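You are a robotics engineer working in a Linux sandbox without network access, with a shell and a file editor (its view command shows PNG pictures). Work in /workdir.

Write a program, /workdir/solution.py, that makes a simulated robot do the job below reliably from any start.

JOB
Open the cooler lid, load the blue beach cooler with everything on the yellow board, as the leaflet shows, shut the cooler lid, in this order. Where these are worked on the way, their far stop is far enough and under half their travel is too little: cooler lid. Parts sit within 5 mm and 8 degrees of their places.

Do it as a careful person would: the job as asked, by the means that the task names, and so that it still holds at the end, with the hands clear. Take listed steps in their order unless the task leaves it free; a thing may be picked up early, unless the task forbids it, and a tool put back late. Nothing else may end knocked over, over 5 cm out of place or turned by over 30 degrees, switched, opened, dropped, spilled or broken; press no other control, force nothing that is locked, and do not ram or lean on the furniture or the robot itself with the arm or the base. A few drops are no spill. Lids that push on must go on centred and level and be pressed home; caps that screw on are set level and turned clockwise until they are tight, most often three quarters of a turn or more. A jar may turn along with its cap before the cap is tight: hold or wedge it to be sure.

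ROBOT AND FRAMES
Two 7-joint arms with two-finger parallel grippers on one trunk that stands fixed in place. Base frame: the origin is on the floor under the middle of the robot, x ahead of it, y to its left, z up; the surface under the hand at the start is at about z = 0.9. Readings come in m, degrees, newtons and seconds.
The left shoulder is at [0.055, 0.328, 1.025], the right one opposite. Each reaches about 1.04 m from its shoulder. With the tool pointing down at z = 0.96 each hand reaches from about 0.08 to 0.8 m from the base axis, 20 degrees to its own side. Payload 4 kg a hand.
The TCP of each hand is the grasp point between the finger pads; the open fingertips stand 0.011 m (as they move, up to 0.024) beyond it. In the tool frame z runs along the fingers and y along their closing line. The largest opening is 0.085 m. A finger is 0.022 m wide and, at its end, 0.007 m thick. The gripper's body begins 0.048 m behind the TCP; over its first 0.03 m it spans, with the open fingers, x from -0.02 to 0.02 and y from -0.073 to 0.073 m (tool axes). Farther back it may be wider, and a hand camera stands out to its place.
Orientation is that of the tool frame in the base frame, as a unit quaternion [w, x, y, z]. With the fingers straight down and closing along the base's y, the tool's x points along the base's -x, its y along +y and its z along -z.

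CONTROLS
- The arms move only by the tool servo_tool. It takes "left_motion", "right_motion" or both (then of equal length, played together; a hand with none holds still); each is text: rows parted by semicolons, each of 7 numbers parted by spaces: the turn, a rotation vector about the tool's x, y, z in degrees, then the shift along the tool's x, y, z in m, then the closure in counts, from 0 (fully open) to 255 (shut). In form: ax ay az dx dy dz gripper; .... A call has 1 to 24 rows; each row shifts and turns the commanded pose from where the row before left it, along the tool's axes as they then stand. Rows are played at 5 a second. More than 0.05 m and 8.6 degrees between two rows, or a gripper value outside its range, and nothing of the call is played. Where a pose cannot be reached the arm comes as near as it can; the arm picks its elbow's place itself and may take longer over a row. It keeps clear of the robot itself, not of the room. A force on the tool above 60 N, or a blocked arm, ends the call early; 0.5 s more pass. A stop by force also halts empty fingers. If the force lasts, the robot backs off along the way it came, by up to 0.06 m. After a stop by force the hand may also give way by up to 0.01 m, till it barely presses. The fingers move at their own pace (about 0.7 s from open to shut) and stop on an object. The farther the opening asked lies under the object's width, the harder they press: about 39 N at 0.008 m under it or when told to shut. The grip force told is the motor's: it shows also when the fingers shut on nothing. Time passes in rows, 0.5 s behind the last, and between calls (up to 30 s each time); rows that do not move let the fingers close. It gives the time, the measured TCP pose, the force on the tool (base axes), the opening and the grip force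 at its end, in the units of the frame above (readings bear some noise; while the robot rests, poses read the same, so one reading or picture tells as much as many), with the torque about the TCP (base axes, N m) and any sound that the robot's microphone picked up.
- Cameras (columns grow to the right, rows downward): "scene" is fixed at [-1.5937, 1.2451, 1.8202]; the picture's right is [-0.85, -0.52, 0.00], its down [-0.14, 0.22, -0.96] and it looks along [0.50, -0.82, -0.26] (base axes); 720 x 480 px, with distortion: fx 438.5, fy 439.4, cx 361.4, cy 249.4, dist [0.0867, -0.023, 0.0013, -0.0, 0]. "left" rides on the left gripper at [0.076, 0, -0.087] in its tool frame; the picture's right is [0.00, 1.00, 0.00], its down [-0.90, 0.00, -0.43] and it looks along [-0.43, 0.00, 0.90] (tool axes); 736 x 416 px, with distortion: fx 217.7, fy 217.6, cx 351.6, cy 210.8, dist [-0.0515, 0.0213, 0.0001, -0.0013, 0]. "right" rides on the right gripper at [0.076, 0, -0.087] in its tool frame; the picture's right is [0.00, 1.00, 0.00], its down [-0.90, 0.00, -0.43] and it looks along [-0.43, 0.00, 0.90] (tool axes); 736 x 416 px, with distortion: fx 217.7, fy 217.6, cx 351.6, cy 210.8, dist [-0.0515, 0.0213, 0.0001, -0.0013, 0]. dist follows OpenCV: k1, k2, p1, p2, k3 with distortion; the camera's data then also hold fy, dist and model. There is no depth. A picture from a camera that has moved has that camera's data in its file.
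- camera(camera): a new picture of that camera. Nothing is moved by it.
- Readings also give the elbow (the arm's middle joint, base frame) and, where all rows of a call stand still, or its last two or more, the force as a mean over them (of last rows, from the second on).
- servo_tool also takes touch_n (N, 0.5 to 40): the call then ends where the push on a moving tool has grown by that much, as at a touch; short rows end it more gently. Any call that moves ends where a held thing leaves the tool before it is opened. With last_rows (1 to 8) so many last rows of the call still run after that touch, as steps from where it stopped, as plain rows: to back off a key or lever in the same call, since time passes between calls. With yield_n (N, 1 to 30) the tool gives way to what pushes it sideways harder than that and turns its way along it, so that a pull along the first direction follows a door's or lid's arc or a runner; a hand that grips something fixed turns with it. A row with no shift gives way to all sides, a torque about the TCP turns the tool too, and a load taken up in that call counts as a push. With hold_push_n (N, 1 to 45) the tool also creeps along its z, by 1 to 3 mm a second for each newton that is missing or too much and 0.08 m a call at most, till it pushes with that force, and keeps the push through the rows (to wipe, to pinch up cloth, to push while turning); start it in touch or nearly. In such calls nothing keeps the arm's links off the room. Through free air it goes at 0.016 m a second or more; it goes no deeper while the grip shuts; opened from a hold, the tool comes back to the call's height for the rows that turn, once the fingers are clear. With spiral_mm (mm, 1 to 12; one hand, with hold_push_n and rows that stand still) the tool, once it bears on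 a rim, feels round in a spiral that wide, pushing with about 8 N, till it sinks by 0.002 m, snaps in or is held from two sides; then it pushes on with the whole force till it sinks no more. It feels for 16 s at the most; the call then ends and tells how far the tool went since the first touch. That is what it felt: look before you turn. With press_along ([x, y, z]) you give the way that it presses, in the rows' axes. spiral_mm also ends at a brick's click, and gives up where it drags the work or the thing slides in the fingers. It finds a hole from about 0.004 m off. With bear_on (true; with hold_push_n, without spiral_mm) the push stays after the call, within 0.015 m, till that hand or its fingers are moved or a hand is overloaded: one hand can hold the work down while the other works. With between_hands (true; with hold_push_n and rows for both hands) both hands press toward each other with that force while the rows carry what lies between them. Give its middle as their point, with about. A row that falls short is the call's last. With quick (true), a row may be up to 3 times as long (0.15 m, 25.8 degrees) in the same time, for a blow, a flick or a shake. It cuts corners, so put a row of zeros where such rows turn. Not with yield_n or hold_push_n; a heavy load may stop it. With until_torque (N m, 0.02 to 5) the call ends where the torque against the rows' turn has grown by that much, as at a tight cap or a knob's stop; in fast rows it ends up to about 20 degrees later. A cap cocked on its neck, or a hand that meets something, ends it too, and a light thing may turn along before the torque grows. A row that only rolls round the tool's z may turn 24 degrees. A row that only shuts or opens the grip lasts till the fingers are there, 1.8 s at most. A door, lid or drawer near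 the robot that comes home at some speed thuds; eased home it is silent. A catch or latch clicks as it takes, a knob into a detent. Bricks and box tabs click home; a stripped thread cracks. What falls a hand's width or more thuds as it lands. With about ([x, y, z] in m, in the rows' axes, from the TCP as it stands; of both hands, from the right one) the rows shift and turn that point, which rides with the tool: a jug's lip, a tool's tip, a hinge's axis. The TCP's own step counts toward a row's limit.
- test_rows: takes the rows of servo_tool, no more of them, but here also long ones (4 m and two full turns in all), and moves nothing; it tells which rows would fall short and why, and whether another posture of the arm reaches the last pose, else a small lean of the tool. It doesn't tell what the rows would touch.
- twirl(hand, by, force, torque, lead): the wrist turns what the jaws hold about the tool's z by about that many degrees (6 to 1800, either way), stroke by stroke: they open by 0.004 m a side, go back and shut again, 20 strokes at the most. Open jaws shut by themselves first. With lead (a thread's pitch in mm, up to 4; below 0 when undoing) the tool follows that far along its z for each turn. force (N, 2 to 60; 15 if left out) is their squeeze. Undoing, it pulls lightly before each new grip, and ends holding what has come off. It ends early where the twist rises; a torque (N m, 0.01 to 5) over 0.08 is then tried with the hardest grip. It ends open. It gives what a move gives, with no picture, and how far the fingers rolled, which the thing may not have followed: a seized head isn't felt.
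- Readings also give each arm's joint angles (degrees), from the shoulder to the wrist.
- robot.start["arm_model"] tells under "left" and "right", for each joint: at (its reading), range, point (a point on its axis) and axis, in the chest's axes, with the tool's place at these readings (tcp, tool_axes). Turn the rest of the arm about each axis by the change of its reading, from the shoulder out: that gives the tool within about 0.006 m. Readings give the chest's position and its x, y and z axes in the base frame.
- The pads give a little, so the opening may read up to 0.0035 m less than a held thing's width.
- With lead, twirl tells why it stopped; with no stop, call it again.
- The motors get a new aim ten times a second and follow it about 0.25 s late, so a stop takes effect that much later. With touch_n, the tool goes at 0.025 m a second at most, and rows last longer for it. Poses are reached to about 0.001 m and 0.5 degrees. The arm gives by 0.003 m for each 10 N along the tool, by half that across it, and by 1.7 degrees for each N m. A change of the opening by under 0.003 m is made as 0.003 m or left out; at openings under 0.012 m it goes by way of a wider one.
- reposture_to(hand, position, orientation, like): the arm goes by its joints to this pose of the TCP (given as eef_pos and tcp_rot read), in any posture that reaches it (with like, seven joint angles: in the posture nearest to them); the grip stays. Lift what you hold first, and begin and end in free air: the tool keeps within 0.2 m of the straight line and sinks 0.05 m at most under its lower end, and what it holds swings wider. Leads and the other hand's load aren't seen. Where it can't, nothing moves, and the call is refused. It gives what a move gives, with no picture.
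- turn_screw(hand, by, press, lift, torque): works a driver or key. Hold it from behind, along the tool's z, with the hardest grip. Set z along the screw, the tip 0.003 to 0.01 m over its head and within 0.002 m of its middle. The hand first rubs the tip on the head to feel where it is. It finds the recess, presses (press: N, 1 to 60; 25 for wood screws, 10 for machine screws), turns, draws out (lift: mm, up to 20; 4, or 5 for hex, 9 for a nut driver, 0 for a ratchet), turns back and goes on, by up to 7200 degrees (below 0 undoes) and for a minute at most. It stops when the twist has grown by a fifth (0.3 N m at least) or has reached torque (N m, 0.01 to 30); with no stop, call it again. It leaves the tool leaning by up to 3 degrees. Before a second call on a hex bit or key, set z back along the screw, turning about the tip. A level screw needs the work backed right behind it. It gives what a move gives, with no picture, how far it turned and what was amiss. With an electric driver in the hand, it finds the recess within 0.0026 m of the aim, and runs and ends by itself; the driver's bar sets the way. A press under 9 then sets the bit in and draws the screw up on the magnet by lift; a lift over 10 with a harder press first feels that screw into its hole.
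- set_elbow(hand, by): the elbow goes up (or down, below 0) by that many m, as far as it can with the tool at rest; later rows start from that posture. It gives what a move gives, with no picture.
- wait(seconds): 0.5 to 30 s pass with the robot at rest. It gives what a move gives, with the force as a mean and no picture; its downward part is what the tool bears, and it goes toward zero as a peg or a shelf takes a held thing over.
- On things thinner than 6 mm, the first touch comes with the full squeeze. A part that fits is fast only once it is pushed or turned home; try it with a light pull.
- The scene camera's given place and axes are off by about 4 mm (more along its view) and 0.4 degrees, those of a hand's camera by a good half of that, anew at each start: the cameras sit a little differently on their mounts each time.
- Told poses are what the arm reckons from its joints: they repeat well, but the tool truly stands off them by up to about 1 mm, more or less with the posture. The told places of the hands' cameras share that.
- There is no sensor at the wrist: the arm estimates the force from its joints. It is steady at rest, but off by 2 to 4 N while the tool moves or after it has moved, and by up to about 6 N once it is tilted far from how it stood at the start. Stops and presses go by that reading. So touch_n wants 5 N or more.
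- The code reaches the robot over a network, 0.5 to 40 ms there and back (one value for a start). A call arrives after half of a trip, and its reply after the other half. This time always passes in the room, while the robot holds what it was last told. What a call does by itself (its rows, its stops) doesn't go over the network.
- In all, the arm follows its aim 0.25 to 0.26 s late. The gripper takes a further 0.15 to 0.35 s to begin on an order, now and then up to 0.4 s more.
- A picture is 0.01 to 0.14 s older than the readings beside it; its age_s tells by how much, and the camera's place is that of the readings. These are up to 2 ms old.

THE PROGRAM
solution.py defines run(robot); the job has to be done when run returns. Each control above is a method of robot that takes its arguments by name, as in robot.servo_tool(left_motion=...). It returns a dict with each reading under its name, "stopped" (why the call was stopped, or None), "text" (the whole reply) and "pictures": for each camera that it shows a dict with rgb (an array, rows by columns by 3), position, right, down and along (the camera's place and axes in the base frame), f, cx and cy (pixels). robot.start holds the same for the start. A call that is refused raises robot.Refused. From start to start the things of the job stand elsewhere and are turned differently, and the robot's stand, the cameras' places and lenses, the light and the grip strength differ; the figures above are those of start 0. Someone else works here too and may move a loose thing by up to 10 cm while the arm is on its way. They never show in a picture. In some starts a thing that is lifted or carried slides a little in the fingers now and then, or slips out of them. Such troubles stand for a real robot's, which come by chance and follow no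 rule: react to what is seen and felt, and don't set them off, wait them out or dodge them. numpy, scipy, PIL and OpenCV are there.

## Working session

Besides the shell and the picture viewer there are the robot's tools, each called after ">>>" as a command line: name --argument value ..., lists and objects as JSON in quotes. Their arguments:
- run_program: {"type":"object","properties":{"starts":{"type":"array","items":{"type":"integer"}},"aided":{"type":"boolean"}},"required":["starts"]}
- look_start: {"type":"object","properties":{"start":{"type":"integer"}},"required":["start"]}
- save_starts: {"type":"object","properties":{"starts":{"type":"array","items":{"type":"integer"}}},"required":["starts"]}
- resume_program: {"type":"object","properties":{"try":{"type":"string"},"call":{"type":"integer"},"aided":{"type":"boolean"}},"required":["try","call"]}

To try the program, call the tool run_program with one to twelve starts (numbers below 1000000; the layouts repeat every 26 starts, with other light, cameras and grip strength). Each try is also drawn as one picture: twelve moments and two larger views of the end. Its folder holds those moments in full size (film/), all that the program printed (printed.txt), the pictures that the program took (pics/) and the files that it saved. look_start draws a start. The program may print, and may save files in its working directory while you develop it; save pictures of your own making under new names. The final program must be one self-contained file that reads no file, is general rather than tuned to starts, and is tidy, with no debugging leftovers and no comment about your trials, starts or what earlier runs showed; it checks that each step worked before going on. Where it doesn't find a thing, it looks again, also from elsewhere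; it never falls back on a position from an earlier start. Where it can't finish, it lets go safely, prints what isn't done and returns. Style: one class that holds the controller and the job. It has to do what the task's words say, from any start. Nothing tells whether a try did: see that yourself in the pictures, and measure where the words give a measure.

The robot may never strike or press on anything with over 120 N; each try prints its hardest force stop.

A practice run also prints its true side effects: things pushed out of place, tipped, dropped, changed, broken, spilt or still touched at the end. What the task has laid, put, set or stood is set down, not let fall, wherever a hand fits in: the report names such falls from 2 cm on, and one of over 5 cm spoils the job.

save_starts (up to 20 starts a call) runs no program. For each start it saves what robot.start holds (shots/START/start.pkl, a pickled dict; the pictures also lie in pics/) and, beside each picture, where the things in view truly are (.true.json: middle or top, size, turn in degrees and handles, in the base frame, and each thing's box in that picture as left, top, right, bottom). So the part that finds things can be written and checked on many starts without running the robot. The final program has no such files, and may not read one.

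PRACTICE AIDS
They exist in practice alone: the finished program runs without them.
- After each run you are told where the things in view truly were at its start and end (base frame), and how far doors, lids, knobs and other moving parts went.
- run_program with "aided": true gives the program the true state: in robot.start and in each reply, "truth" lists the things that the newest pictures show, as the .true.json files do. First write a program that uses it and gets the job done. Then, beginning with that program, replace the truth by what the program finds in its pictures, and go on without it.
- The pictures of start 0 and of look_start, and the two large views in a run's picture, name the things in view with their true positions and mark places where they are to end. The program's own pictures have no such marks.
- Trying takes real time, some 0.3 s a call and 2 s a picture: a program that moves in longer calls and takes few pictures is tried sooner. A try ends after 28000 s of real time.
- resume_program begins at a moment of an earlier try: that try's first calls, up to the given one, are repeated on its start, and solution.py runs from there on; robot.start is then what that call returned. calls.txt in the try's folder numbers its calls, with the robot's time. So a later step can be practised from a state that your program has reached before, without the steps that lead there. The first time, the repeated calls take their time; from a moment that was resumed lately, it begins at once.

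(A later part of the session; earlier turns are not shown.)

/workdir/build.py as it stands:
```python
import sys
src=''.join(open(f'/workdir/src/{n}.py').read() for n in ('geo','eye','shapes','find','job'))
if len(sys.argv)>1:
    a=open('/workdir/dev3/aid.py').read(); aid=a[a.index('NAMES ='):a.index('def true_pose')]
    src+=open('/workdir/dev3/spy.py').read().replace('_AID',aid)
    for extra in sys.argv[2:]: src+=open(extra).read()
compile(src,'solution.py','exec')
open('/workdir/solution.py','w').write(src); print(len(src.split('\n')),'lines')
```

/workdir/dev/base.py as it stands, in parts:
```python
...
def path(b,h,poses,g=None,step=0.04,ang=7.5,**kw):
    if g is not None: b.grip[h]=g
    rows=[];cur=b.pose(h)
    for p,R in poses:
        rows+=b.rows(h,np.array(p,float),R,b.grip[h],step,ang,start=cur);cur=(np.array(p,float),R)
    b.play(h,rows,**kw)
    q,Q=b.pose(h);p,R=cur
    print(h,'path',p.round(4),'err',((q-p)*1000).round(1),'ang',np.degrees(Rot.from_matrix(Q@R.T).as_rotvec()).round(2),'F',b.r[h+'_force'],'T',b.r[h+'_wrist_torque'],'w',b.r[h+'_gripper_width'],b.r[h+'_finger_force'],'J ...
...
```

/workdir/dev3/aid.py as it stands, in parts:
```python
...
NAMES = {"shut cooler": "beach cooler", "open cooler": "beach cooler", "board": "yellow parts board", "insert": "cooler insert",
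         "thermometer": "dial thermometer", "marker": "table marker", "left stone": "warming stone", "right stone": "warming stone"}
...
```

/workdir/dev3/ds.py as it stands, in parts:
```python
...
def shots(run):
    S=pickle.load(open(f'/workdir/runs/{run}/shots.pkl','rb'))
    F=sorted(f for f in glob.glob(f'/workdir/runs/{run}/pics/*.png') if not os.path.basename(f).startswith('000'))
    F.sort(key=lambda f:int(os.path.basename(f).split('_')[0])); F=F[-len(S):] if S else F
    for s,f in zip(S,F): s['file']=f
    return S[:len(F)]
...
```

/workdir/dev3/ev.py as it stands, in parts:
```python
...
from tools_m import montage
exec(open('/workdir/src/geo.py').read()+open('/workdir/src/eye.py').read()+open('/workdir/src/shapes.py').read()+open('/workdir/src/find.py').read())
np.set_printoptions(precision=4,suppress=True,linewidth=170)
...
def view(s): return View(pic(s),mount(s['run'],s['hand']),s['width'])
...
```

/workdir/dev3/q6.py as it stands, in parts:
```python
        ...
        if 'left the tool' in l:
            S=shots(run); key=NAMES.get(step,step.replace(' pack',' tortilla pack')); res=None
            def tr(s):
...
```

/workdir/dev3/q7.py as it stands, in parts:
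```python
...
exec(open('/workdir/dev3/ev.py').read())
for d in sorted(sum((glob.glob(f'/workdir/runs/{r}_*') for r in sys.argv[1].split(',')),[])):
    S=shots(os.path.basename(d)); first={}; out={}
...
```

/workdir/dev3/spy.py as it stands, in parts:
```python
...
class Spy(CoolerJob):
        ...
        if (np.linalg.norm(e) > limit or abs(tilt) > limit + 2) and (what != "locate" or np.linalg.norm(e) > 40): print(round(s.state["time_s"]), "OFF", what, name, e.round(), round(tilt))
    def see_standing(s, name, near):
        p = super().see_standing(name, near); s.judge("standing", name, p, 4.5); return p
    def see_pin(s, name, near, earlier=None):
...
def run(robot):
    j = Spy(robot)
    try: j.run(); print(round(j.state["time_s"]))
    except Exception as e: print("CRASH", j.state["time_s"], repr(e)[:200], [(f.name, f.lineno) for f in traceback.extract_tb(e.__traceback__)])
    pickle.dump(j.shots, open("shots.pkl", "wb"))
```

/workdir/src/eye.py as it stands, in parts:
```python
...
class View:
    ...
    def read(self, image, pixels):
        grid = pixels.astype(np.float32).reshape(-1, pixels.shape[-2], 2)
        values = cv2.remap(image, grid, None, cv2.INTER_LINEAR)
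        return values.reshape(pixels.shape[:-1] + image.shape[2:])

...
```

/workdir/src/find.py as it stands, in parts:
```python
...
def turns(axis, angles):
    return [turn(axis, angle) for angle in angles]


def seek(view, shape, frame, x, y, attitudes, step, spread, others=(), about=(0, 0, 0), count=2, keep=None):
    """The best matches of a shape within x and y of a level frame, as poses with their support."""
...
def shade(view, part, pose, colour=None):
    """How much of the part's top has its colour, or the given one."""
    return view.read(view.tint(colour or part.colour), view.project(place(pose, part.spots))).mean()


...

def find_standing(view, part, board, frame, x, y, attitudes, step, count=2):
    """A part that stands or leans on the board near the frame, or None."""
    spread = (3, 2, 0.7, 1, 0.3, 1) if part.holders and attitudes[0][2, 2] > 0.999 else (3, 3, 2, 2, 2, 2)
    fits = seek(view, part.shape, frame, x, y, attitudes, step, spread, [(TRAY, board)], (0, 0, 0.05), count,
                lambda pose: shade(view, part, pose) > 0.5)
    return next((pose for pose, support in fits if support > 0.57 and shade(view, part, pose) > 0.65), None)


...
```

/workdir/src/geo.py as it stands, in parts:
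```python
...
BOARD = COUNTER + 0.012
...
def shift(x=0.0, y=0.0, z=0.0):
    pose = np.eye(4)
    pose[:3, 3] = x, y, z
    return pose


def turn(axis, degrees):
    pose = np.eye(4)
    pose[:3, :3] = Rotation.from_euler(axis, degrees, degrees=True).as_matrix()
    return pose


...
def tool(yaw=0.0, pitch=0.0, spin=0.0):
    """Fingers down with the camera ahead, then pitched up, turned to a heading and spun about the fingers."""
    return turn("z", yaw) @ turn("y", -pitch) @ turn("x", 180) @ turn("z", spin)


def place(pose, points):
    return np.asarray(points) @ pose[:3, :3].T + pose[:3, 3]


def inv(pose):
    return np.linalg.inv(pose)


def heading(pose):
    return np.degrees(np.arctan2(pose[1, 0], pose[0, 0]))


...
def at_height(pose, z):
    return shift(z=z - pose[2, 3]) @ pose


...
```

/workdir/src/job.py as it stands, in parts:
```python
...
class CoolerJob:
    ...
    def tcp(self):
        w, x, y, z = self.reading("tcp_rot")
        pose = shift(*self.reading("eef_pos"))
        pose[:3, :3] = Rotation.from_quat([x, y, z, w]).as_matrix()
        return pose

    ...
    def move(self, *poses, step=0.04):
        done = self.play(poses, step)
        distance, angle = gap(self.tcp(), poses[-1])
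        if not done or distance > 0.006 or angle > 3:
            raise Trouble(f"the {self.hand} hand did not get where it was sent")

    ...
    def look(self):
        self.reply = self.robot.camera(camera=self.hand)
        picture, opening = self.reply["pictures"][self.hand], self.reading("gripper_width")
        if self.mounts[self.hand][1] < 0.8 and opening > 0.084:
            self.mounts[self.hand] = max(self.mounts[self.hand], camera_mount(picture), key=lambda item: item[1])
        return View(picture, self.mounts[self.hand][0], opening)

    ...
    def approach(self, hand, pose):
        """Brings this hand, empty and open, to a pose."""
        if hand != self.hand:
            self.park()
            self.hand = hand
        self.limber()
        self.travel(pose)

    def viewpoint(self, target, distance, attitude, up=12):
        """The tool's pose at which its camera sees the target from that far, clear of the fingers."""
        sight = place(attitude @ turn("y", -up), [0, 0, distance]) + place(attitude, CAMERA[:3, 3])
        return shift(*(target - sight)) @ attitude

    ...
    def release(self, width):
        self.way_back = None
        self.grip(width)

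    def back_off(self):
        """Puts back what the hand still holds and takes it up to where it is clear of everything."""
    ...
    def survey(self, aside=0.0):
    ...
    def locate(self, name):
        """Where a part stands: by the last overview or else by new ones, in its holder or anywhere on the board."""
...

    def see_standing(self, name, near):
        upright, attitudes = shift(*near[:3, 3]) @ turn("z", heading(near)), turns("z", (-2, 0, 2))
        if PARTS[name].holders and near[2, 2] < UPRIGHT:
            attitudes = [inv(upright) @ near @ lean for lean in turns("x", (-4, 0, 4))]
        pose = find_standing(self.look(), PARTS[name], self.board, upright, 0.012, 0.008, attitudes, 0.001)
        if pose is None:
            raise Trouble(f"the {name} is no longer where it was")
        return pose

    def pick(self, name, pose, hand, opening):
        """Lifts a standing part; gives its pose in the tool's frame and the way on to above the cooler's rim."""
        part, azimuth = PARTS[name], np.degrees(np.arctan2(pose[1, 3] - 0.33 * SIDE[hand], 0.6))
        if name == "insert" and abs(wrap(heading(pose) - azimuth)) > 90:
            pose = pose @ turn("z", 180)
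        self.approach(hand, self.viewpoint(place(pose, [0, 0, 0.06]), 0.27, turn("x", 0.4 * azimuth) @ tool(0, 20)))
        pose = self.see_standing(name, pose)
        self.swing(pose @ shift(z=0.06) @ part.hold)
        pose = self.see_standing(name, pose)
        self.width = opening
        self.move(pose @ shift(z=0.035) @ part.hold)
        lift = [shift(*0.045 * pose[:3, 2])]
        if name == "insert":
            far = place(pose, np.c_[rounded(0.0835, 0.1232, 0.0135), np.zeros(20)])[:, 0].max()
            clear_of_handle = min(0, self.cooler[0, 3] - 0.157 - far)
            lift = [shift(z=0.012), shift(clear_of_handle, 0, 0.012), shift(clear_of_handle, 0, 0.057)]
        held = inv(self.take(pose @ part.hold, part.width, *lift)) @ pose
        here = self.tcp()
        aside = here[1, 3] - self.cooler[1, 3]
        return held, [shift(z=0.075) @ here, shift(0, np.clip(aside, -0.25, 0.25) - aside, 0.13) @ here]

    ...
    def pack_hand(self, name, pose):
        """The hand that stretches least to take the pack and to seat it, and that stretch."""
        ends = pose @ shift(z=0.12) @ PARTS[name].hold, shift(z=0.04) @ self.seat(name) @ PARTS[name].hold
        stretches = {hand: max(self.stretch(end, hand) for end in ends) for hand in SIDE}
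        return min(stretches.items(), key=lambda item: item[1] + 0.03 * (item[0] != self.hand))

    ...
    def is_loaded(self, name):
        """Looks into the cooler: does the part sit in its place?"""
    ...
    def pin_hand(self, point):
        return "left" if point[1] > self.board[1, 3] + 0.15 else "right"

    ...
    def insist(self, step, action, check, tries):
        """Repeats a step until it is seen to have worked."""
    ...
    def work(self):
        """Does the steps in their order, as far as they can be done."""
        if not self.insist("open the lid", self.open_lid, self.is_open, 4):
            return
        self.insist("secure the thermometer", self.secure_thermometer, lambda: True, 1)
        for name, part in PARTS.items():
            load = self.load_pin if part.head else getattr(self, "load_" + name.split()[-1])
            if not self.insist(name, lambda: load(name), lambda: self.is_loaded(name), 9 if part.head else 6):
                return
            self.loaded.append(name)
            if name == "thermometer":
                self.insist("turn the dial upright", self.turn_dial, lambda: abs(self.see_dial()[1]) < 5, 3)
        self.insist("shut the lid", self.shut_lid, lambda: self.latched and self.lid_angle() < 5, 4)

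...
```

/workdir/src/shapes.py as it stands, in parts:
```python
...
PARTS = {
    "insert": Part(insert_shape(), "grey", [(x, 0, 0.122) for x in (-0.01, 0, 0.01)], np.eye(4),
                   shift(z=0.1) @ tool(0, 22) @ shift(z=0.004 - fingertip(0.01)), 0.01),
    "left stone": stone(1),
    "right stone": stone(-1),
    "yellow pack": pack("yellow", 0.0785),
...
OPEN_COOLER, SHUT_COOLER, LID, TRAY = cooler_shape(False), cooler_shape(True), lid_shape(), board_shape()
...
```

View /workdir/v/a.png

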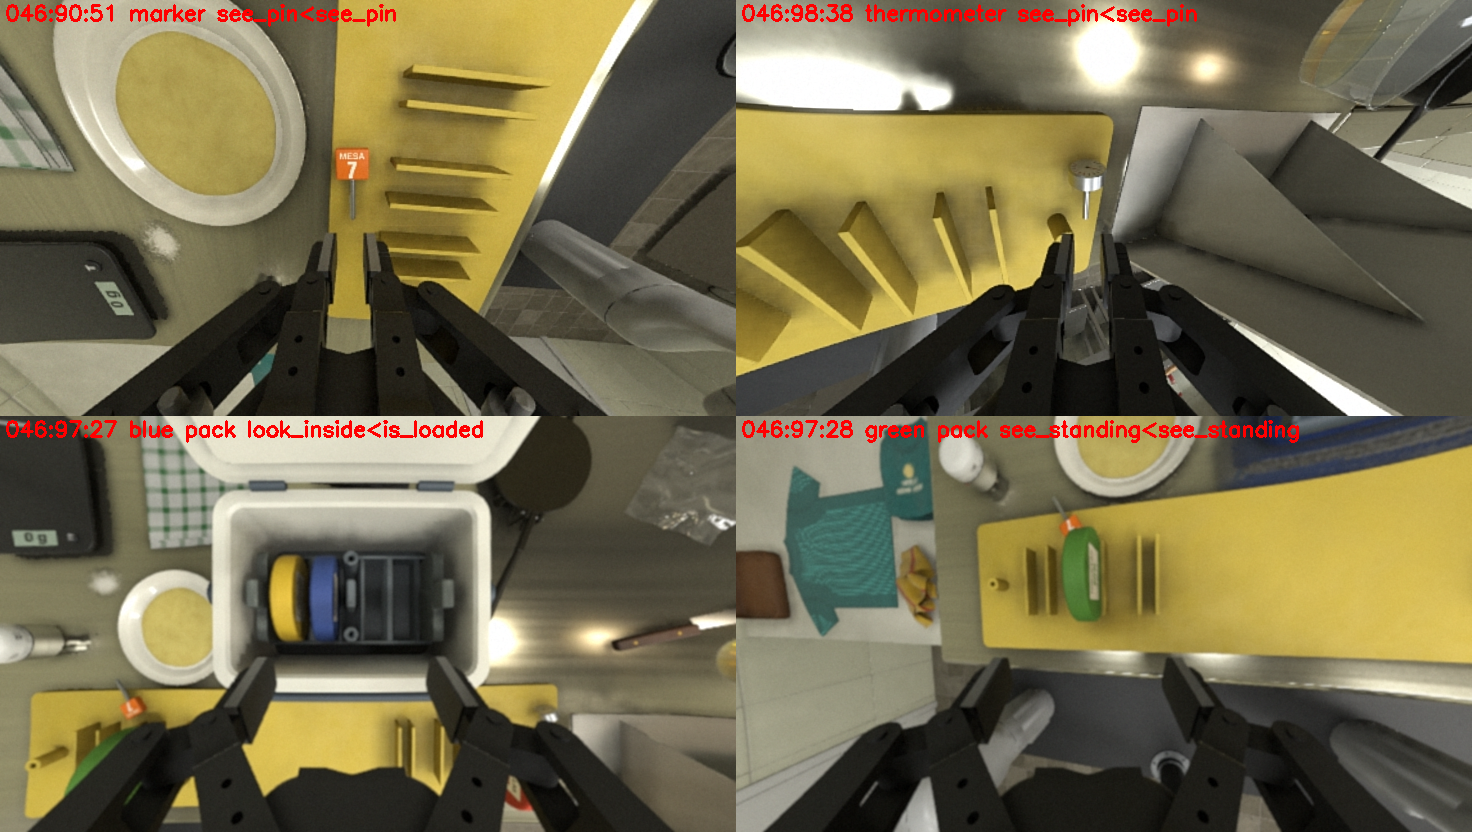

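```bash
cd /workdir; grep -A14 "TROUBLE" runs/046_start90/log.txt | grep "locate \|pin " | cut -c1-150;  grep -A14 "TROUBLE" runs/046_start98/log.txt | grep "locate \|pin "| cut -c1-150; grep -B4 -A12 "TROUBLE" runs/046_start97/log.txt | cut -c1-150; cat > dev3/_a.py <<'E'
exec(open('/workdir/dev3/ev.py').read())
exec(open('/workdir/src/job.py').read())
S=shots('046_start97')
ov=[s for s in S[:28] if 'survey' in s['tag']][-1]; ov['run']='046_start97'; v=view(ov); b=S[28]['board']; part=PARTS['green pack']
print([(i,s['tag']) for i,s in enumerate(S[:29]) if 'survey' in s['tag']])
for y in part.holders:
    p=find_standing(v,part,b,b@shift(0,y,BOARD),0.02,0.006,[np.eye(4)],0.001); print(y,None if p is None else (inv(b)@p)[:3,3])
E
python3 dev3/_a.py
```

```text
 443.7      locate marker [0.456, 0.126, 0.918] 13.0 90 err [ 0.2 -1.3 -0.5] 0
 454.0      pin marker [0.456, 0.126, 0.918] 13.0 90 err [ 1.6 -2.2 -0.5] 0
 461.0      pin marker [0.456, 0.126, 0.918] 13.0 90 err [ 0.9 -2.  -0.5] 0
 313.5      locate thermometer [0.503, -0.592, 0.923] 8.0 73 err [ 2.1 -1.1 -0.1] 0
 317.5      pin thermometer [0.503, -0.592, 0.923] 8.0 73 err [ 1.7 -0.7 -0. ] 0
 323.7      pin thermometer [0.503, -0.592, 0.923] 8.0 73 err [ 1.6 -0.5 -0.3] 0
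 214.5   LOOK 27 blue pack look_inside<is_loaded
 214.5 STEP green pack
 217.8 move travel r [0.272 0.095 1.127] e [ 1.   0.5 -0. ] F [-1.9, -0.1, 0.8] w 0.0851 0.0 J [ 34  12 -49  88  29  68 -90] 
 217.8   LOOK 28 green pack see_standing<see_standing
 217.8 TROUBLE the green pack is no longer where it was ['load_pack', 'pick', 'see_standing', 'see_standing']
 219.0 back_off back_off r [0.272 0.096 1.167] e [ 0.4 -0.5 -0.7] F [-1.1, -0.6, 0.9] w 0.0851 0.0 J [ 34  11 -49  81  27  75 -87] 
 219.7 grip back_off r [0.273 0.095 1.167] e [-0.1  0.   0.1] F [-1.1, -0.7, 0.9] w 0.0851 0.0 J [ 34  11 -49  81  27  75 -87] 
 222.8 move travel r [ 0.542 -0.205  1.176] e [ 1.2  0.2 -0.7] F [-0.7, -0.7, 2.6] w 0.0851 0.0 J [ -4  10 -29  78  15  71 -25] 
 222.8   LOOK 29 green pack look_inside<is_loaded
 225.3 move travel r [ 0.305 -0.116  1.222] e [-0.8  0.4 -0.1] F [-0.7, -0.3, 1.5] w 0.0851 0.2 J [  1 -11 -42  85   7  87 -42] 
 225.3   LOOK 30 green pack survey<locate
 227.6 move travel r [0.272 0.096 1.127] e [ 0.6  0.7 -0.4] F [-0.6, 0.3, 0.7] w 0.0851 0.1 J [ 26  15 -60  87  33  70 -94] 
 227.6   LOOK 31 green pack see_standing<see_standing
 227.6      standing green pack [0.35, 0.139, 0.965] -89.0 0 err [-0.1  0.2  1.5] 1
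 228.8 move swing r [0.326 0.14  1.076] e [-0.8 -0.1 -0.3] F [-1.0, 0.3, 0.6] w 0.0851 0.1 J [ 46  34 -51  72  50  88 -94] 
 228.8   LOOK 32 green pack see_standing<see_standing
 228.8      standing green pack [0.35, 0.139, 0.965] -89.0 0 err [0.  1.2 1.4] 0
[(5, 'survey<locate')]
-0.335 None
-0.255 None
0.255 [0.0007 0.2527 0.9119]
0.335 None
```

```bash
cd /workdir; cat > dev3/q8.py <<'E'
# supports of see_standing over runs
exec(open('/workdir/dev3/ev.py').read())
R={}
for d in sorted(sum((glob.glob(f'/workdir/runs/{r}_*') for r in sys.argv[1].split(',')),[])):
    run=os.path.basename(d); S=shots(run)
    for i,s in enumerate(S):
        if not s['tag'].startswith('see_standing'): continue
        s['run']=run; name=s['name']; part=PARTS[name]; v=view(s); b=s['board']
        c=[t for t in s['truth'] if t['name']==NAMES.get(name,name.replace(' pack',' tortilla pack')) and t['centre'][0]<s['cooler'][0,3]-0.1]
        if not c or name=='insert': continue
        t=max(c,key=lambda t:t['centre'][1])
        if t['tilt']>4: continue
        near=at_height(shift(*t['centre']),b[2,3]+BOARD)@turn('z',heading(b))@shift(0.001,0.001)
        f=seek(v,part.shape,near,0.012,0.008,turns('z',(-2,0,2)),0.001,(3,2,0.7,1,0.3,1),[(TRAY,b)],(0,0,0.05),2,lambda p:shade(v,part,p)>0.5)
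        R.setdefault(name,[]).append((round(f[0][1],2) if f else 0,round(float(shade(v,part,f[0][0])),2) if f else 0,run[-3:],i))
for n,r in R.items(): print(n,len(r),np.median([a[0] for a in r]),sorted(r)[:6],sorted(r,key=lambda a:a[1])[:3])
E
python3 dev3/q8.py 046,043 | sed 's/np.float..//g'
```

```text
left stone 42 0.84 [((0.74), 1.0, '100', 17), ((0.78), 1.0, '101', 15), ((0.78), 1.0, 't81', 16), ((0.79), 1.0, 't85', 12), ((0.8), 1.0, 't99', 12), ((0.8), 1.0, 't99', 13)] [((0.86), 1.0, 't81', 15), ((0.78), 1.0, 't81', 16), ((0.86), 1.0, 't82', 16)]
right stone 44 0.825 [((0.74), 1.0, 't83', 17), ((0.74), 1.0, 't94', 17), ((0.76), 1.0, 't78', 18), ((0.76), 1.0, 't81', 24), ((0.76), 1.0, 't85', 16), ((0.76), 1.0, 't97', 17)] [((0.79), 1.0, 't81', 19), ((0.85), 1.0, 't81', 20), ((0.86), 1.0, 't81', 23)]
yellow pack 42 0.79 [((0.61), 1.0, 't94', 20), ((0.7), 1.0, 't86', 21), ((0.71), 1.0, 't88', 21), ((0.71), 1.0, 't91', 20), ((0.72), 1.0, 't84', 24), ((0.73), 1.0, '101', 23)] [((0.8), 1.0, 't81', 27), ((0.76), 1.0, 't81', 28), ((0.86), 1.0, 't82', 24)]
blue pack 42 0.855 [((0.75), 1.0, 't88', 24), ((0.75), 1.0, 't92', 26), ((0.75), 1.0, 't99', 24), ((0.77), 1.0, '101', 26), ((0.77), 1.0, 't97', 24), ((0.78), 1.0, 't90', 24)] [((0.83), 1.0, 't81', 31), ((0.93), 1.0, 't81', 32), ((0.83), 1.0, 't82', 28)]
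green pack 45 0.76 [((0.57), 1.0, 't97', 28), ((0.65), 1.0, 't90', 28), ((0.66), 1.0, '101', 30), ((0.67), 1.0, 't97', 31), ((0.68), 1.0, 't94', 32), ((0.69), 1.0, 't94', 28)] [((0.73), 1.0, 't81', 35), ((0.91), 1.0, 't81', 36), ((0.77), 1.0, 't82', 32)]
red pack 42 0.84 [((0.65), 1.0, 't97', 35), ((0.71), 1.0, 't86', 32), ((0.73), 1.0, 't91', 32), ((0.73), 1.0, 't97', 36), ((0.75), 1.0, 't90', 32), ((0.75), 1.0, 't99', 32)] [((0.77), 1.0, 't81', 39), ((0.84), 1.0, 't81', 40), ((0.83), 1.0, 't82', 36)]
```

```bash
cd /workdir; python3 - <<'E'
s=open('src/find.py').read()
s=s.replace('def find_standing(view, part, board, frame, x, y, attitudes, step, count=2):','def find_standing(view, part, board, frame, x, y, attitudes, step, count=2, least=0.57):')
s=s.replace('if support > 0.57 and shade(view, part, pose) > 0.65','if support > least and shade(view, part, pose) > 0.65')
open('src/find.py','w').write(s)
s=open('src/job.py').read()
s=s.replace('def see_standing(self, name, near):','def see_standing(self, name, near, least=0.57):')
s=s.replace('upright, 0.012, 0.008, attitudes, 0.001)','upright, 0.012, 0.008, attitudes, 0.001, least=least)')
s=s.replace('''tool(0, 20)))
        pose = self.see_standing(name, pose)''','''tool(0, 20)))
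        pose = self.see_standing(name, pose, 0.47)''')
open('src/job.py','w').write(s)
s=open('dev3/spy.py').read()
s=s.replace('''def see_standing(s, name, near):
        p = super().see_standing(name, near)''','''def see_standing(s, name, *a):
        p = super().see_standing(name, *a)''')
open('dev3/spy.py','w').write(s)
E
cat > dev3/x8.py <<'E'
def run(robot):
    j = Spy(robot); rng = np.random.default_rng(int(abs(robot.start["pictures"]["left"]["f"]) * 1000))
    blocked = set(); stones = rng.random() < 0.45
    def truth(name, y):
        c = [t for t in j.last if t["name"] == NAMES.get(name, name.replace(" pack", " tortilla pack")) and t["centre"][0] < j.cooler[0, 3] - 0.1]
        if not c: return None
        t = min(c, key=lambda t: abs(t["centre"][1] - y)); return place(inv(j.board), t["centre"]).round(3).tolist(), t["yaw"], t["tilt"]
    try:
        j.insist("open the lid", j.open_lid, j.is_open, 4)
        for name, part in list(PARTS.items())[:7]:
            load = getattr(j, "load_" + name.split()[-1]); j.step = name
            side = 1 if name.split()[0] in ("left", "blue", "green") else -1
            if side in blocked: continue
            if name != "insert" and (stones or "pack" in name):
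                for k in range(3):
                    try:
                        pose = j.locate(name); hand = "right" if "stone" in name else j.pack_hand(name, pose)[0]
                        held, way = j.pick(name, pose, hand, 0.055)
                        j.move(shift(*rng.normal(0, 0.002, 2), rng.uniform(0.03, 0.11)) @ j.tcp(), step=0.03); j.release(0.06); j.back_off()
                        j.survey(0.15 * side); t = truth(name, pose[1, 3]); j.overview = None
                        print(name, len(j.shots) - 1, t)
                        if t is None or t[2] > 6:
                            j.survey(0)
                            if t: 
                                for lean in (-20, 20):
                                    target = place(j.board, t[0]); j.approach(j.pin_hand(target), j.viewpoint(target, 0.28, turn("x", lean) @ tool(0, 15))); j.look()
                            j.overview = None; break
                    except Trouble as e: print(name, e); j.back_off()
            if j.insist(name, lambda: load(name), lambda: j.is_loaded(name), 1): j.loaded.append(name)
            else: blocked.add(side)
    except Exception as e: print("CRASH", j.state["time_s"], repr(e)[:200], [(f.name, f.lineno) for f in traceback.extract_tb(e.__traceback__)])
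    pickle.dump(j.shots, open("shots.pkl", "wb"))
E
python3 build.py spy dev3/x8.py
```

```text
1441 lines
```

>>> run_program --starts '[1,4,5,9,11,13]' --aided true

```text
start 1: the program ran to its end; ended at 252 s after 148 calls; force stops 0; side effects: none; picture: runs/047_start1/film.png
truly, at the start (base frame, m): cooler lid middle [0.603, -0.205, 1.078], turned to -0.0 degrees (shut 0.0, open 108.0); cooler insert middle [0.337, -0.118, 0.973], turned -90.0 degrees; warming stone middle [0.337, 0.062, 0.965], turned -90.0 degrees; warming stone middle [0.336, -0.298, 0.965], turned -90.0 degrees; yellow tortilla pack middle [0.336, -0.373, 0.965], turned -90.0 degrees; blue tortilla pack middle [0.338, 0.217, 0.965], turned -90.0 degrees; red tortilla pack middle [0.336, -0.453, 0.965], turned -90.0 degrees; green tortilla pack middle [0.338, 0.137, 0.965], turned -90.0 degrees; dial thermometer middle [0.426, -0.515, 0.928], turned -116.0 degrees; table marker middle [0.368, 0.264, 0.918], turned 95.0 degrees; cooler handle middle [0.507, -0.205, 1.0], turned to 112.0 degrees (shut 112.0, open 0.0); dial middle [0.54, 0.34, 0.948], turned to 0.0 degrees (shut 0.0, open 355.0); kitchen timer middle [0.54, 0.34, 0.917], turned -100.0 degrees; beach cooler middle [0.605, -0.205, 0.982], turned -90.0 degrees; yellow parts board middle [0.337, -0.118, 0.922], turned -90.0 degrees; press lever middle [0.659, -0.459, 0.939], turned to 183.0 degrees (shut 0.0, open 183.0)
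truly, at the end (base frame, m): cooler lid middle [0.756, -0.205, 1.166], turned to 108.0 degrees (shut 0.0, open 108.0); cooler insert middle [0.603, -0.203, 0.979], turned -91.0 degrees; warming stone middle [0.604, -0.093, 0.991], turned -91.0 degrees; warming stone middle [0.602, -0.312, 0.991], turned -91.0 degrees; yellow tortilla pack middle [0.329, -0.401, 0.977], turned -90.0 degrees; blue tortilla pack middle [0.318, 0.233, 0.992], turned -90.0 degrees; red tortilla pack middle [0.336, -0.457, 0.966], turned -90.0 degrees; green tortilla pack middle [0.338, 0.137, 0.965], turned -90.0 degrees; dial thermometer middle [0.426, -0.517, 0.928], turned -116.0 degrees; table marker middle [0.368, 0.264, 0.918], turned 95.0 degrees; yellow parts board middle [0.337, -0.118, 0.922], turned -90.0 degrees; cooler handle middle [0.506, -0.202, 1.0], turned to 112.0 degrees (shut 112.0, open 0.0)
truly, parts that move: cooler lid turns from 0 (shut) to 108 (open) degrees: -0 at the start, -0 to 108 on the way, 108 at the end; cooler handle turns from 112 (shut) to 0 (open) degrees: 112 at the start, 112 to 112 on the way, 112 at the end; dial turns from 0 (shut) to 355 (open) degrees: 0 at the start, 0 to 0 on the way, 0 at the end; press lever turns from 0 (shut) to 183 (open) degrees: 183 at the start, 183 to 183 on the way, 183 at the end; middle drawer slides from 0 (shut) to 380 (open) mm: 0 at the start, 0 to 0 on the way, 0 at the end; left drawer slides from 0 (shut) to 380 (open) mm: 0 at the start, 0 to 0 on the way, 0 at the end
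135 OFF held right stone [-0.  1. -4.] 0
   at 163 shot 19 
yellow pack 20 ([-0.007, -0.282, 0.98], -90.0, 42)
186 OFF standing yellow pack [  4.  -4. -19.] -7
187 OFF standing yellow pack [ -6.   6. -16.] -9
yellow pack: the fingers met something on their way
   at 191 shot 27 load_pack>pick>take
   at 210 shot 30 
blue pack 31 ([-0.018, 0.352, 0.994], -90.0, 26)
blue pack: the blue pack was not found
   at 247 shot 37 load_pack>locate

start 4: the program ran to its end; ended at 248 s after 143 calls; force stops 0; side effects: none; picture: runs/047_start4/film.png
truly, at the start (base frame, m): cooler lid middle [0.653, -0.205, 1.078], turned to -0.0 degrees (shut 0.0, open 108.0); cooler insert middle [0.379, -0.138, 0.973], turned -90.0 degrees; warming stone middle [0.378, 0.042, 0.965], turned -90.0 degrees; warming stone middle [0.38, -0.318, 0.965], turned -90.0 degrees; yellow tortilla pack middle [0.38, -0.393, 0.965], turned -90.0 degrees; blue tortilla pack middle [0.377, 0.197, 0.965], turned -90.0 degrees; red tortilla pack middle [0.38, -0.473, 0.965], turned -90.0 degrees; green tortilla pack middle [0.378, 0.117, 0.965], turned -90.0 degrees; dial thermometer middle [0.467, -0.466, 0.928], turned -175.0 degrees; table marker middle [0.286, 0.166, 0.918], turned 35.0 degrees; cooler handle middle [0.557, -0.205, 1.0], turned to 112.0 degrees (shut 112.0, open 0.0); dial middle [0.59, 0.34, 0.948], turned to 0.0 degrees (shut 0.0, open 355.0); yellow parts board middle [0.379, -0.138, 0.922], turned -90.0 degrees; kitchen timer middle [0.59, 0.34, 0.917], turned -100.0 degrees; beach cooler middle [0.655, -0.205, 0.982], turned -90.0 degrees; middle drawer middle [0.419, -0.318, 0.754], slid to 0.0 (shut 0.0, open 0.38)
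truly, at the end (base frame, m): cooler lid middle [0.808, -0.206, 1.166], turned to 108.0 degrees (shut 0.0, open 108.0); cooler insert middle [0.655, -0.205, 0.979], turned -90.0 degrees; warming stone middle [0.655, -0.095, 0.991], turned -90.0 degrees; warming stone middle [0.656, -0.314, 0.991], turned -90.0 degrees; yellow tortilla pack middle [0.375, -0.421, 0.977], turned -90.0 degrees; blue tortilla pack middle [0.333, 0.26, 0.948], turned 143.0 degrees; red tortilla pack middle [0.38, -0.476, 0.966], turned -90.0 degrees; green tortilla pack middle [0.378, 0.117, 0.965], turned -90.0 degrees; dial thermometer middle [0.465, -0.466, 0.928], turned -175.0 degrees; table marker middle [0.286, 0.166, 0.918], turned 35.0 degrees; yellow parts board middle [0.379, -0.138, 0.922], turned -90.0 degrees; cooler handle middle [0.558, -0.205, 1.0], turned to 112.0 degrees (shut 112.0, open 0.0)
truly, parts that move: cooler lid turns from 0 (shut) to 108 (open) degrees: -0 at the start, -0 to 108 on the way, 108 at the end; cooler handle turns from 112 (shut) to 0 (open) degrees: 112 at the start, 112 to 112 on the way, 112 at the end; dial turns from 0 (shut) to 355 (open) degrees: 0 at the start, 0 to 0 on the way, 0 at the end; middle drawer slides from 0 (shut) to 380 (open) mm: 0 at the start, 0 to 0 on the way, 0 at the end; press lever turns from 0 (shut) to 183 (open) degrees: 183 at the start, 183 to 183 on the way, 183 at the end; left drawer slides from 0 (shut) to 380 (open) mm: 0 at the start, 0 to 0 on the way, 0 at the end
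   at 168 shot 19 
yellow pack 20 ([-0.006, -0.282, 0.976], -90.0, 43)
192 OFF standing yellow pack [  0. -22.  -9.] -29
yellow pack: the yellow pack is no longer where it was
   at 193 shot 27 load_pack>pick>see_standing>see_standing
   at 211 shot 30 
blue pack 31 ([-0.045, 0.399, 0.947], 143.0, 107)
blue pack: the blue pack was not found
   at 243 shot 37 load_pack>locate

start 5: the program ran to its end; ended at 279 s after 154 calls; force stops 0; side effects: none; picture: runs/047_start5/film.png
truly, at the start (base frame, m): cooler lid middle [0.653, -0.055, 1.078], turned to -0.0 degrees (shut 0.0, open 108.0); cooler insert middle [0.395, -0.018, 0.973], turned 88.0 degrees; warming stone middle [0.383, 0.177, 0.965], turned -90.0 degrees; warming stone middle [0.38, -0.183, 0.965], turned -90.0 degrees; yellow tortilla pack middle [0.38, -0.258, 0.965], turned -90.0 degrees; blue tortilla pack middle [0.384, 0.332, 0.965], turned -90.0 degrees; red tortilla pack middle [0.379, -0.338, 0.965], turned -90.0 degrees; green tortilla pack middle [0.383, 0.252, 0.965], turned -90.0 degrees; dial thermometer middle [0.434, -0.411, 0.928], turned 15.0 degrees; table marker middle [0.318, 0.419, 0.918], turned 135.0 degrees; dial middle [0.59, 0.49, 0.948], turned to 0.0 degrees (shut 0.0, open 355.0); tortilla middle [0.615, 0.25, 0.906], its own corners [[0.668, 0.205, 0.906], [0.66, 0.303, 0.906], [0.561, 0.295, 0.906], [0.57, 0.196, 0.906]], 100% lying open; white plate middle [0.615, 0.25, 0.91], turned -90.0 degrees; kitchen timer middle [0.59, 0.49, 0.917], turned -100.0 degrees; cooler handle middle [0.557, -0.055, 1.0], turned to 112.0 degrees (shut 112.0, open 0.0); left drawer middle [0.419, 0.305, 0.754], slid to 0.0 (shut 0.0, open 0.38)
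truly, at the end (base frame, m): cooler lid middle [0.808, -0.057, 1.166], turned to 108.0 degrees (shut 0.0, open 108.0); cooler insert middle [0.657, -0.056, 0.979], turned 90.0 degrees; warming stone middle [0.657, 0.054, 0.991], turned -90.0 degrees; warming stone middle [0.657, -0.166, 0.991], turned -90.0 degrees; yellow tortilla pack middle [0.375, -0.285, 0.977], turned -90.0 degrees; blue tortilla pack middle [0.366, 0.377, 0.956], turned 90.0 degrees; red tortilla pack middle [0.379, -0.341, 0.966], turned -90.0 degrees; green tortilla pack middle [0.383, 0.252, 0.965], turned -90.0 degrees; dial thermometer middle [0.435, -0.41, 0.928], turned 15.0 degrees; table marker middle [0.318, 0.419, 0.918], turned 135.0 degrees; cooler leaflet middle [0.375, -0.69, 1.033], turned -90.0 degrees; yellow parts board middle [0.381, -0.003, 0.922], turned -90.0 degrees; cooler handle middle [0.558, -0.057, 1.0], turned to 112.0 degrees (shut 112.0, open 0.0)
truly, parts that move: cooler lid turns from 0 (shut) to 108 (open) degrees: -0 at the start, -0 to 108 on the way, 108 at the end; dial turns from 0 (shut) to 355 (open) degrees: 0 at the start, 0 to 0 on the way, 0 at the end; cooler handle turns from 112 (shut) to 0 (open) degrees: 112 at the start, 112 to 112 on the way, 112 at the end; left drawer slides from 0 (shut) to 380 (open) mm: 0 at the start, 0 to 0 on the way, 0 at the end; press lever turns from 0 (shut) to 183 (open) degrees: 183 at the start, 183 to 183 on the way, 183 at the end; middle drawer slides from 0 (shut) to 380 (open) mm: 0 at the start, 0 to 0 on the way, 0 at the end
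   at 190 shot 19 
yellow pack 20 ([-0.007, -0.283, 0.978], -90.0, 42)
211 OFF standing yellow pack [  0. -27. -10.] -32
yellow pack: the yellow pack is no longer where it was
   at 212 shot 27 load_pack>pick>see_standing>see_standing
   at 234 shot 30 
blue pack 31 ([-0.021, 0.379, 0.957], 90.0, 92)
blue pack: the blue pack was not found
   at 274 shot 37 load_pack>locate

start 9: the program ran to its end; ended at 199 s after 113 calls; force stops 0; side effects: none; picture: runs/047_start9/film.png
truly, at the start (base frame, m): cooler lid middle [0.703, -0.255, 1.078], turned to -0.0 degrees (shut 0.0, open 108.0); cooler insert middle [0.416, -0.183, 0.973], turned 95.0 degrees; warming stone middle [0.436, 0.012, 0.965], turned -90.0 degrees; warming stone middle [0.433, -0.348, 0.965], turned -90.0 degrees; yellow tortilla pack middle [0.433, -0.423, 0.965], turned -90.0 degrees; blue tortilla pack middle [0.437, 0.167, 0.965], turned -90.0 degrees; red tortilla pack middle [0.432, -0.503, 0.965], turned -90.0 degrees; green tortilla pack middle [0.436, 0.087, 0.965], turned -90.0 degrees; table marker middle [0.355, 0.265, 0.918], turned -75.0 degrees; cooler handle middle [0.607, -0.255, 1.0], turned to 112.0 degrees (shut 112.0, open 0.0); yellow parts board middle [0.434, -0.168, 0.922], turned -90.0 degrees; dial middle [0.64, 0.29, 0.948], turned to 0.0 degrees (shut 0.0, open 355.0); kitchen timer middle [0.64, 0.29, 0.917], turned -100.0 degrees; beach cooler middle [0.705, -0.255, 0.982], turned -90.0 degrees; middle drawer middle [0.469, -0.368, 0.754], slid to 0.0 (shut 0.0, open 0.38)
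truly, at the end (base frame, m): cooler lid middle [0.86, -0.254, 1.166], turned to 108.0 degrees (shut 0.0, open 108.0); cooler insert middle [0.708, -0.253, 0.979], turned 90.0 degrees; warming stone middle [0.71, -0.141, 0.991], turned -90.0 degrees; warming stone middle [0.433, -0.347, 0.965], turned -90.0 degrees; yellow tortilla pack middle [0.433, -0.423, 0.965], turned -90.0 degrees; blue tortilla pack middle [0.43, 0.139, 0.976], turned -90.0 degrees; red tortilla pack middle [0.432, -0.503, 0.965], turned -90.0 degrees; green tortilla pack middle [0.436, 0.084, 0.966], turned -90.0 degrees; dial thermometer middle [0.514, -0.559, 0.928], turned -39.0 degrees; table marker middle [0.355, 0.265, 0.918], turned -75.0 degrees; cooler handle middle [0.61, -0.253, 1.0], turned to 112.0 degrees (shut 112.0, open 0.0); yellow parts board middle [0.434, -0.168, 0.922], turned -90.0 degrees
truly, parts that move: cooler lid turns from 0 (shut) to 108 (open) degrees: -0 at the start, -0 to 108 on the way, 108 at the end; cooler handle turns from 112 (shut) to 0 (open) degrees: 112 at the start, 112 to 112 on the way, 112 at the end; dial turns from 0 (shut) to 355 (open) degrees: 0 at the start, 0 to 0 on the way, 0 at the end; middle drawer slides from 0 (shut) to 380 (open) mm: 0 at the start, 0 to 0 on the way, 0 at the end; press lever turns from 0 (shut) to 183 (open) degrees: 183 at the start, 183 to 183 on the way, 183 at the end; left drawer slides from 0 (shut) to 380 (open) mm: 0 at the start, 0 to 0 on the way, 0 at the end; kitchen scale tare button slides from 0 (shut) to 2 (open) mm: -0 at the start, -0 to -0 on the way, -0 at the end
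right stone: the part slipped out of the fingers
   at 129 shot 15 load_stone>move>play>play
   at 152 shot 18 
blue pack 19 ([-0.007, 0.307, 0.975], -90.0, 44)
189 OFF standing blue pack [  9.   5. -20.] -1
blue pack: the blue pack is no longer where it was
   at 190 shot 27 load_pack>pick>see_standing>see_standing

start 11: the program ran to its end; ended at 281 s after 157 calls; force stops 0; side effects: none; picture: runs/047_start11/film.png
truly, at the start (base frame, m): cooler lid middle [0.603, -0.105, 1.078], turned to -0.0 degrees (shut 0.0, open 108.0); cooler insert middle [0.332, -0.055, 0.973], turned -90.0 degrees; warming stone middle [0.332, 0.125, 0.965], turned -90.0 degrees; warming stone middle [0.332, -0.235, 0.965], turned -90.0 degrees; yellow tortilla pack middle [0.332, -0.31, 0.965], turned -90.0 degrees; blue tortilla pack middle [0.332, 0.28, 0.965], turned -90.0 degrees; red tortilla pack middle [0.332, -0.39, 0.965], turned -90.0 degrees; green tortilla pack middle [0.332, 0.2, 0.965], turned -90.0 degrees; dial thermometer middle [0.414, -0.483, 0.928], turned 2.0 degrees; table marker middle [0.28, 0.378, 0.918], turned 78.0 degrees; dial middle [0.54, 0.44, 0.948], turned to 0.0 degrees (shut 0.0, open 355.0); kitchen timer middle [0.54, 0.44, 0.917], turned -100.0 degrees; cooler handle middle [0.507, -0.105, 1.0], turned to 112.0 degrees (shut 112.0, open 0.0); tortilla middle [0.565, 0.2, 0.906], its own corners [[0.618, 0.155, 0.906], [0.61, 0.253, 0.906], [0.511, 0.245, 0.906], [0.52, 0.146, 0.906]], 100% lying open; white plate middle [0.565, 0.2, 0.91], turned -90.0 degrees; press lever middle [0.659, -0.359, 0.939], turned to 183.0 degrees (shut 0.0, open 183.0)
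truly, at the end (base frame, m): cooler lid middle [0.758, -0.105, 1.166], turned to 108.0 degrees (shut 0.0, open 108.0); cooler insert middle [0.604, -0.107, 0.979], turned -90.0 degrees; warming stone middle [0.605, 0.002, 0.991], turned -90.0 degrees; warming stone middle [0.606, -0.216, 0.991], turned -90.0 degrees; yellow tortilla pack middle [0.324, -0.338, 0.977], turned -90.0 degrees; blue tortilla pack middle [0.281, 0.347, 0.947], turned 141.0 degrees; red tortilla pack middle [0.332, -0.393, 0.966], turned -90.0 degrees; green tortilla pack middle [0.332, 0.2, 0.965], turned -90.0 degrees; dial thermometer middle [0.416, -0.483, 0.928], turned 2.0 degrees; yellow parts board middle [0.332, -0.055, 0.922], turned -90.0 degrees; cooler leaflet middle [0.325, -0.74, 1.033], turned -90.0 degrees; cooler handle middle [0.508, -0.106, 1.0], turned to 112.0 degrees (shut 112.0, open 0.0)
truly, parts that move: cooler lid turns from 0 (shut) to 108 (open) degrees: -0 at the start, -0 to 108 on the way, 108 at the end; dial turns from 0 (shut) to 355 (open) degrees: 0 at the start, 0 to 0 on the way, 0 at the end; cooler handle turns from 112 (shut) to 0 (open) degrees: 112 at the start, 112 to 112 on the way, 112 at the end; press lever turns from 0 (shut) to 183 (open) degrees: 183 at the start, 183 to 183 on the way, 183 at the end; middle drawer slides from 0 (shut) to 380 (open) mm: 0 at the start, 0 to 0 on the way, 0 at the end; left drawer slides from 0 (shut) to 380 (open) mm: 0 at the start, 0 to 0 on the way, 0 at the end
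   at 181 shot 19 
yellow pack 20 ([-0.009, -0.282, 0.977], -90.0, 43)
210 OFF standing yellow pack [ 11. 123. -12.] -42
yellow pack: the yellow pack is no longer where it was
   at 211 shot 27 load_pack>pick>see_standing>see_standing
   at 233 shot 30 
blue pack 31 ([-0.051, 0.403, 0.947], 141.0, 105)
blue pack: the blue pack was not found
   at 276 shot 37 load_pack>locate

start 13: the program ran to its end; ended at 287 s after 157 calls; force stops 0; side effects: none; picture: runs/047_start13/film.png
truly, at the start (base frame, m): cooler lid middle [0.603, -0.105, 1.078], turned to -0.0 degrees (shut 0.0, open 108.0); cooler insert middle [0.324, -0.047, 0.973], turned -90.0 degrees; warming stone middle [0.325, 0.133, 0.965], turned -90.0 degrees; warming stone middle [0.323, -0.227, 0.965], turned -90.0 degrees; yellow tortilla pack middle [0.323, -0.302, 0.965], turned -90.0 degrees; blue tortilla pack middle [0.326, 0.288, 0.965], turned -90.0 degrees; red tortilla pack middle [0.323, -0.382, 0.965], turned -90.0 degrees; green tortilla pack middle [0.325, 0.208, 0.965], turned -90.0 degrees; dial thermometer middle [0.37, -0.46, 0.928], turned 62.0 degrees; table marker middle [0.413, 0.363, 0.918], turned -124.0 degrees; dial middle [0.54, 0.44, 0.948], turned to 0.0 degrees (shut 0.0, open 355.0); kitchen timer middle [0.54, 0.44, 0.917], turned -100.0 degrees; cooler handle middle [0.507, -0.105, 1.0], turned to 112.0 degrees (shut 112.0, open 0.0); tortilla middle [0.565, 0.2, 0.906], its own corners [[0.618, 0.155, 0.906], [0.61, 0.253, 0.906], [0.511, 0.245, 0.906], [0.52, 0.146, 0.906]], 100% lying open; white plate middle [0.565, 0.2, 0.91], turned -90.0 degrees; press lever middle [0.659, -0.359, 0.939], turned to 183.0 degrees (shut 0.0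, open 183.0)
truly, at the end (base frame, m): cooler lid middle [0.755, -0.106, 1.166], turned to 108.0 degrees (shut 0.0, open 108.0); cooler insert middle [0.605, -0.107, 0.979], turned -91.0 degrees; warming stone middle [0.61, 0.002, 0.991], turned -91.0 degrees; warming stone middle [0.604, -0.216, 0.991], turned -91.0 degrees; yellow tortilla pack middle [0.316, -0.33, 0.976], turned -90.0 degrees; blue tortilla pack middle [0.273, 0.357, 0.944], turned 141.0 degrees; red tortilla pack middle [0.323, -0.385, 0.966], turned -90.0 degrees; green tortilla pack middle [0.325, 0.208, 0.965], turned -90.0 degrees; dial thermometer middle [0.371, -0.458, 0.928], turned 62.0 degrees; table marker middle [0.413, 0.363, 0.918], turned -124.0 degrees; yellow parts board middle [0.324, -0.047, 0.922], turned -90.0 degrees; cooler leaflet middle [0.325, -0.74, 1.033], turned -90.0 degrees; cooler handle middle [0.505, -0.104, 1.0], turned to 112.0 degrees (shut 112.0, open 0.0)
truly, parts that move: cooler lid turns from 0 (shut) to 108 (open) degrees: -0 at the start, -0 to 108 on the way, 108 at the end; dial turns from 0 (shut) to 355 (open) degrees: 0 at the start, 0 to 0 on the way, 0 at the end; cooler handle turns from 112 (shut) to 0 (open) degrees: 112 at the start, 112 to 112 on the way, 112 at the end; press lever turns from 0 (shut) to 183 (open) degrees: 183 at the start, 183 to 183 on the way, 183 at the end; middle drawer slides from 0 (shut) to 380 (open) mm: 0 at the start, 0 to 0 on the way, 0 at the end; left drawer slides from 0 (shut) to 380 (open) mm: 0 at the start, 0 to 0 on the way, 0 at the end
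   at 185 shot 19 
yellow pack 20 ([-0.008, -0.283, 0.977], -90.0, 44)
215 OFF standing yellow pack [  4.  -4. -17.] -6
yellow pack: the yellow pack is no longer where it was
   at 217 shot 27 load_pack>pick>see_standing>see_standing
   at 241 shot 30 
blue pack 31 ([-0.058, 0.403, 0.945], 141.0, 107)
blue pack: the blue pack was not found
   at 283 shot 37 load_pack>locate
```

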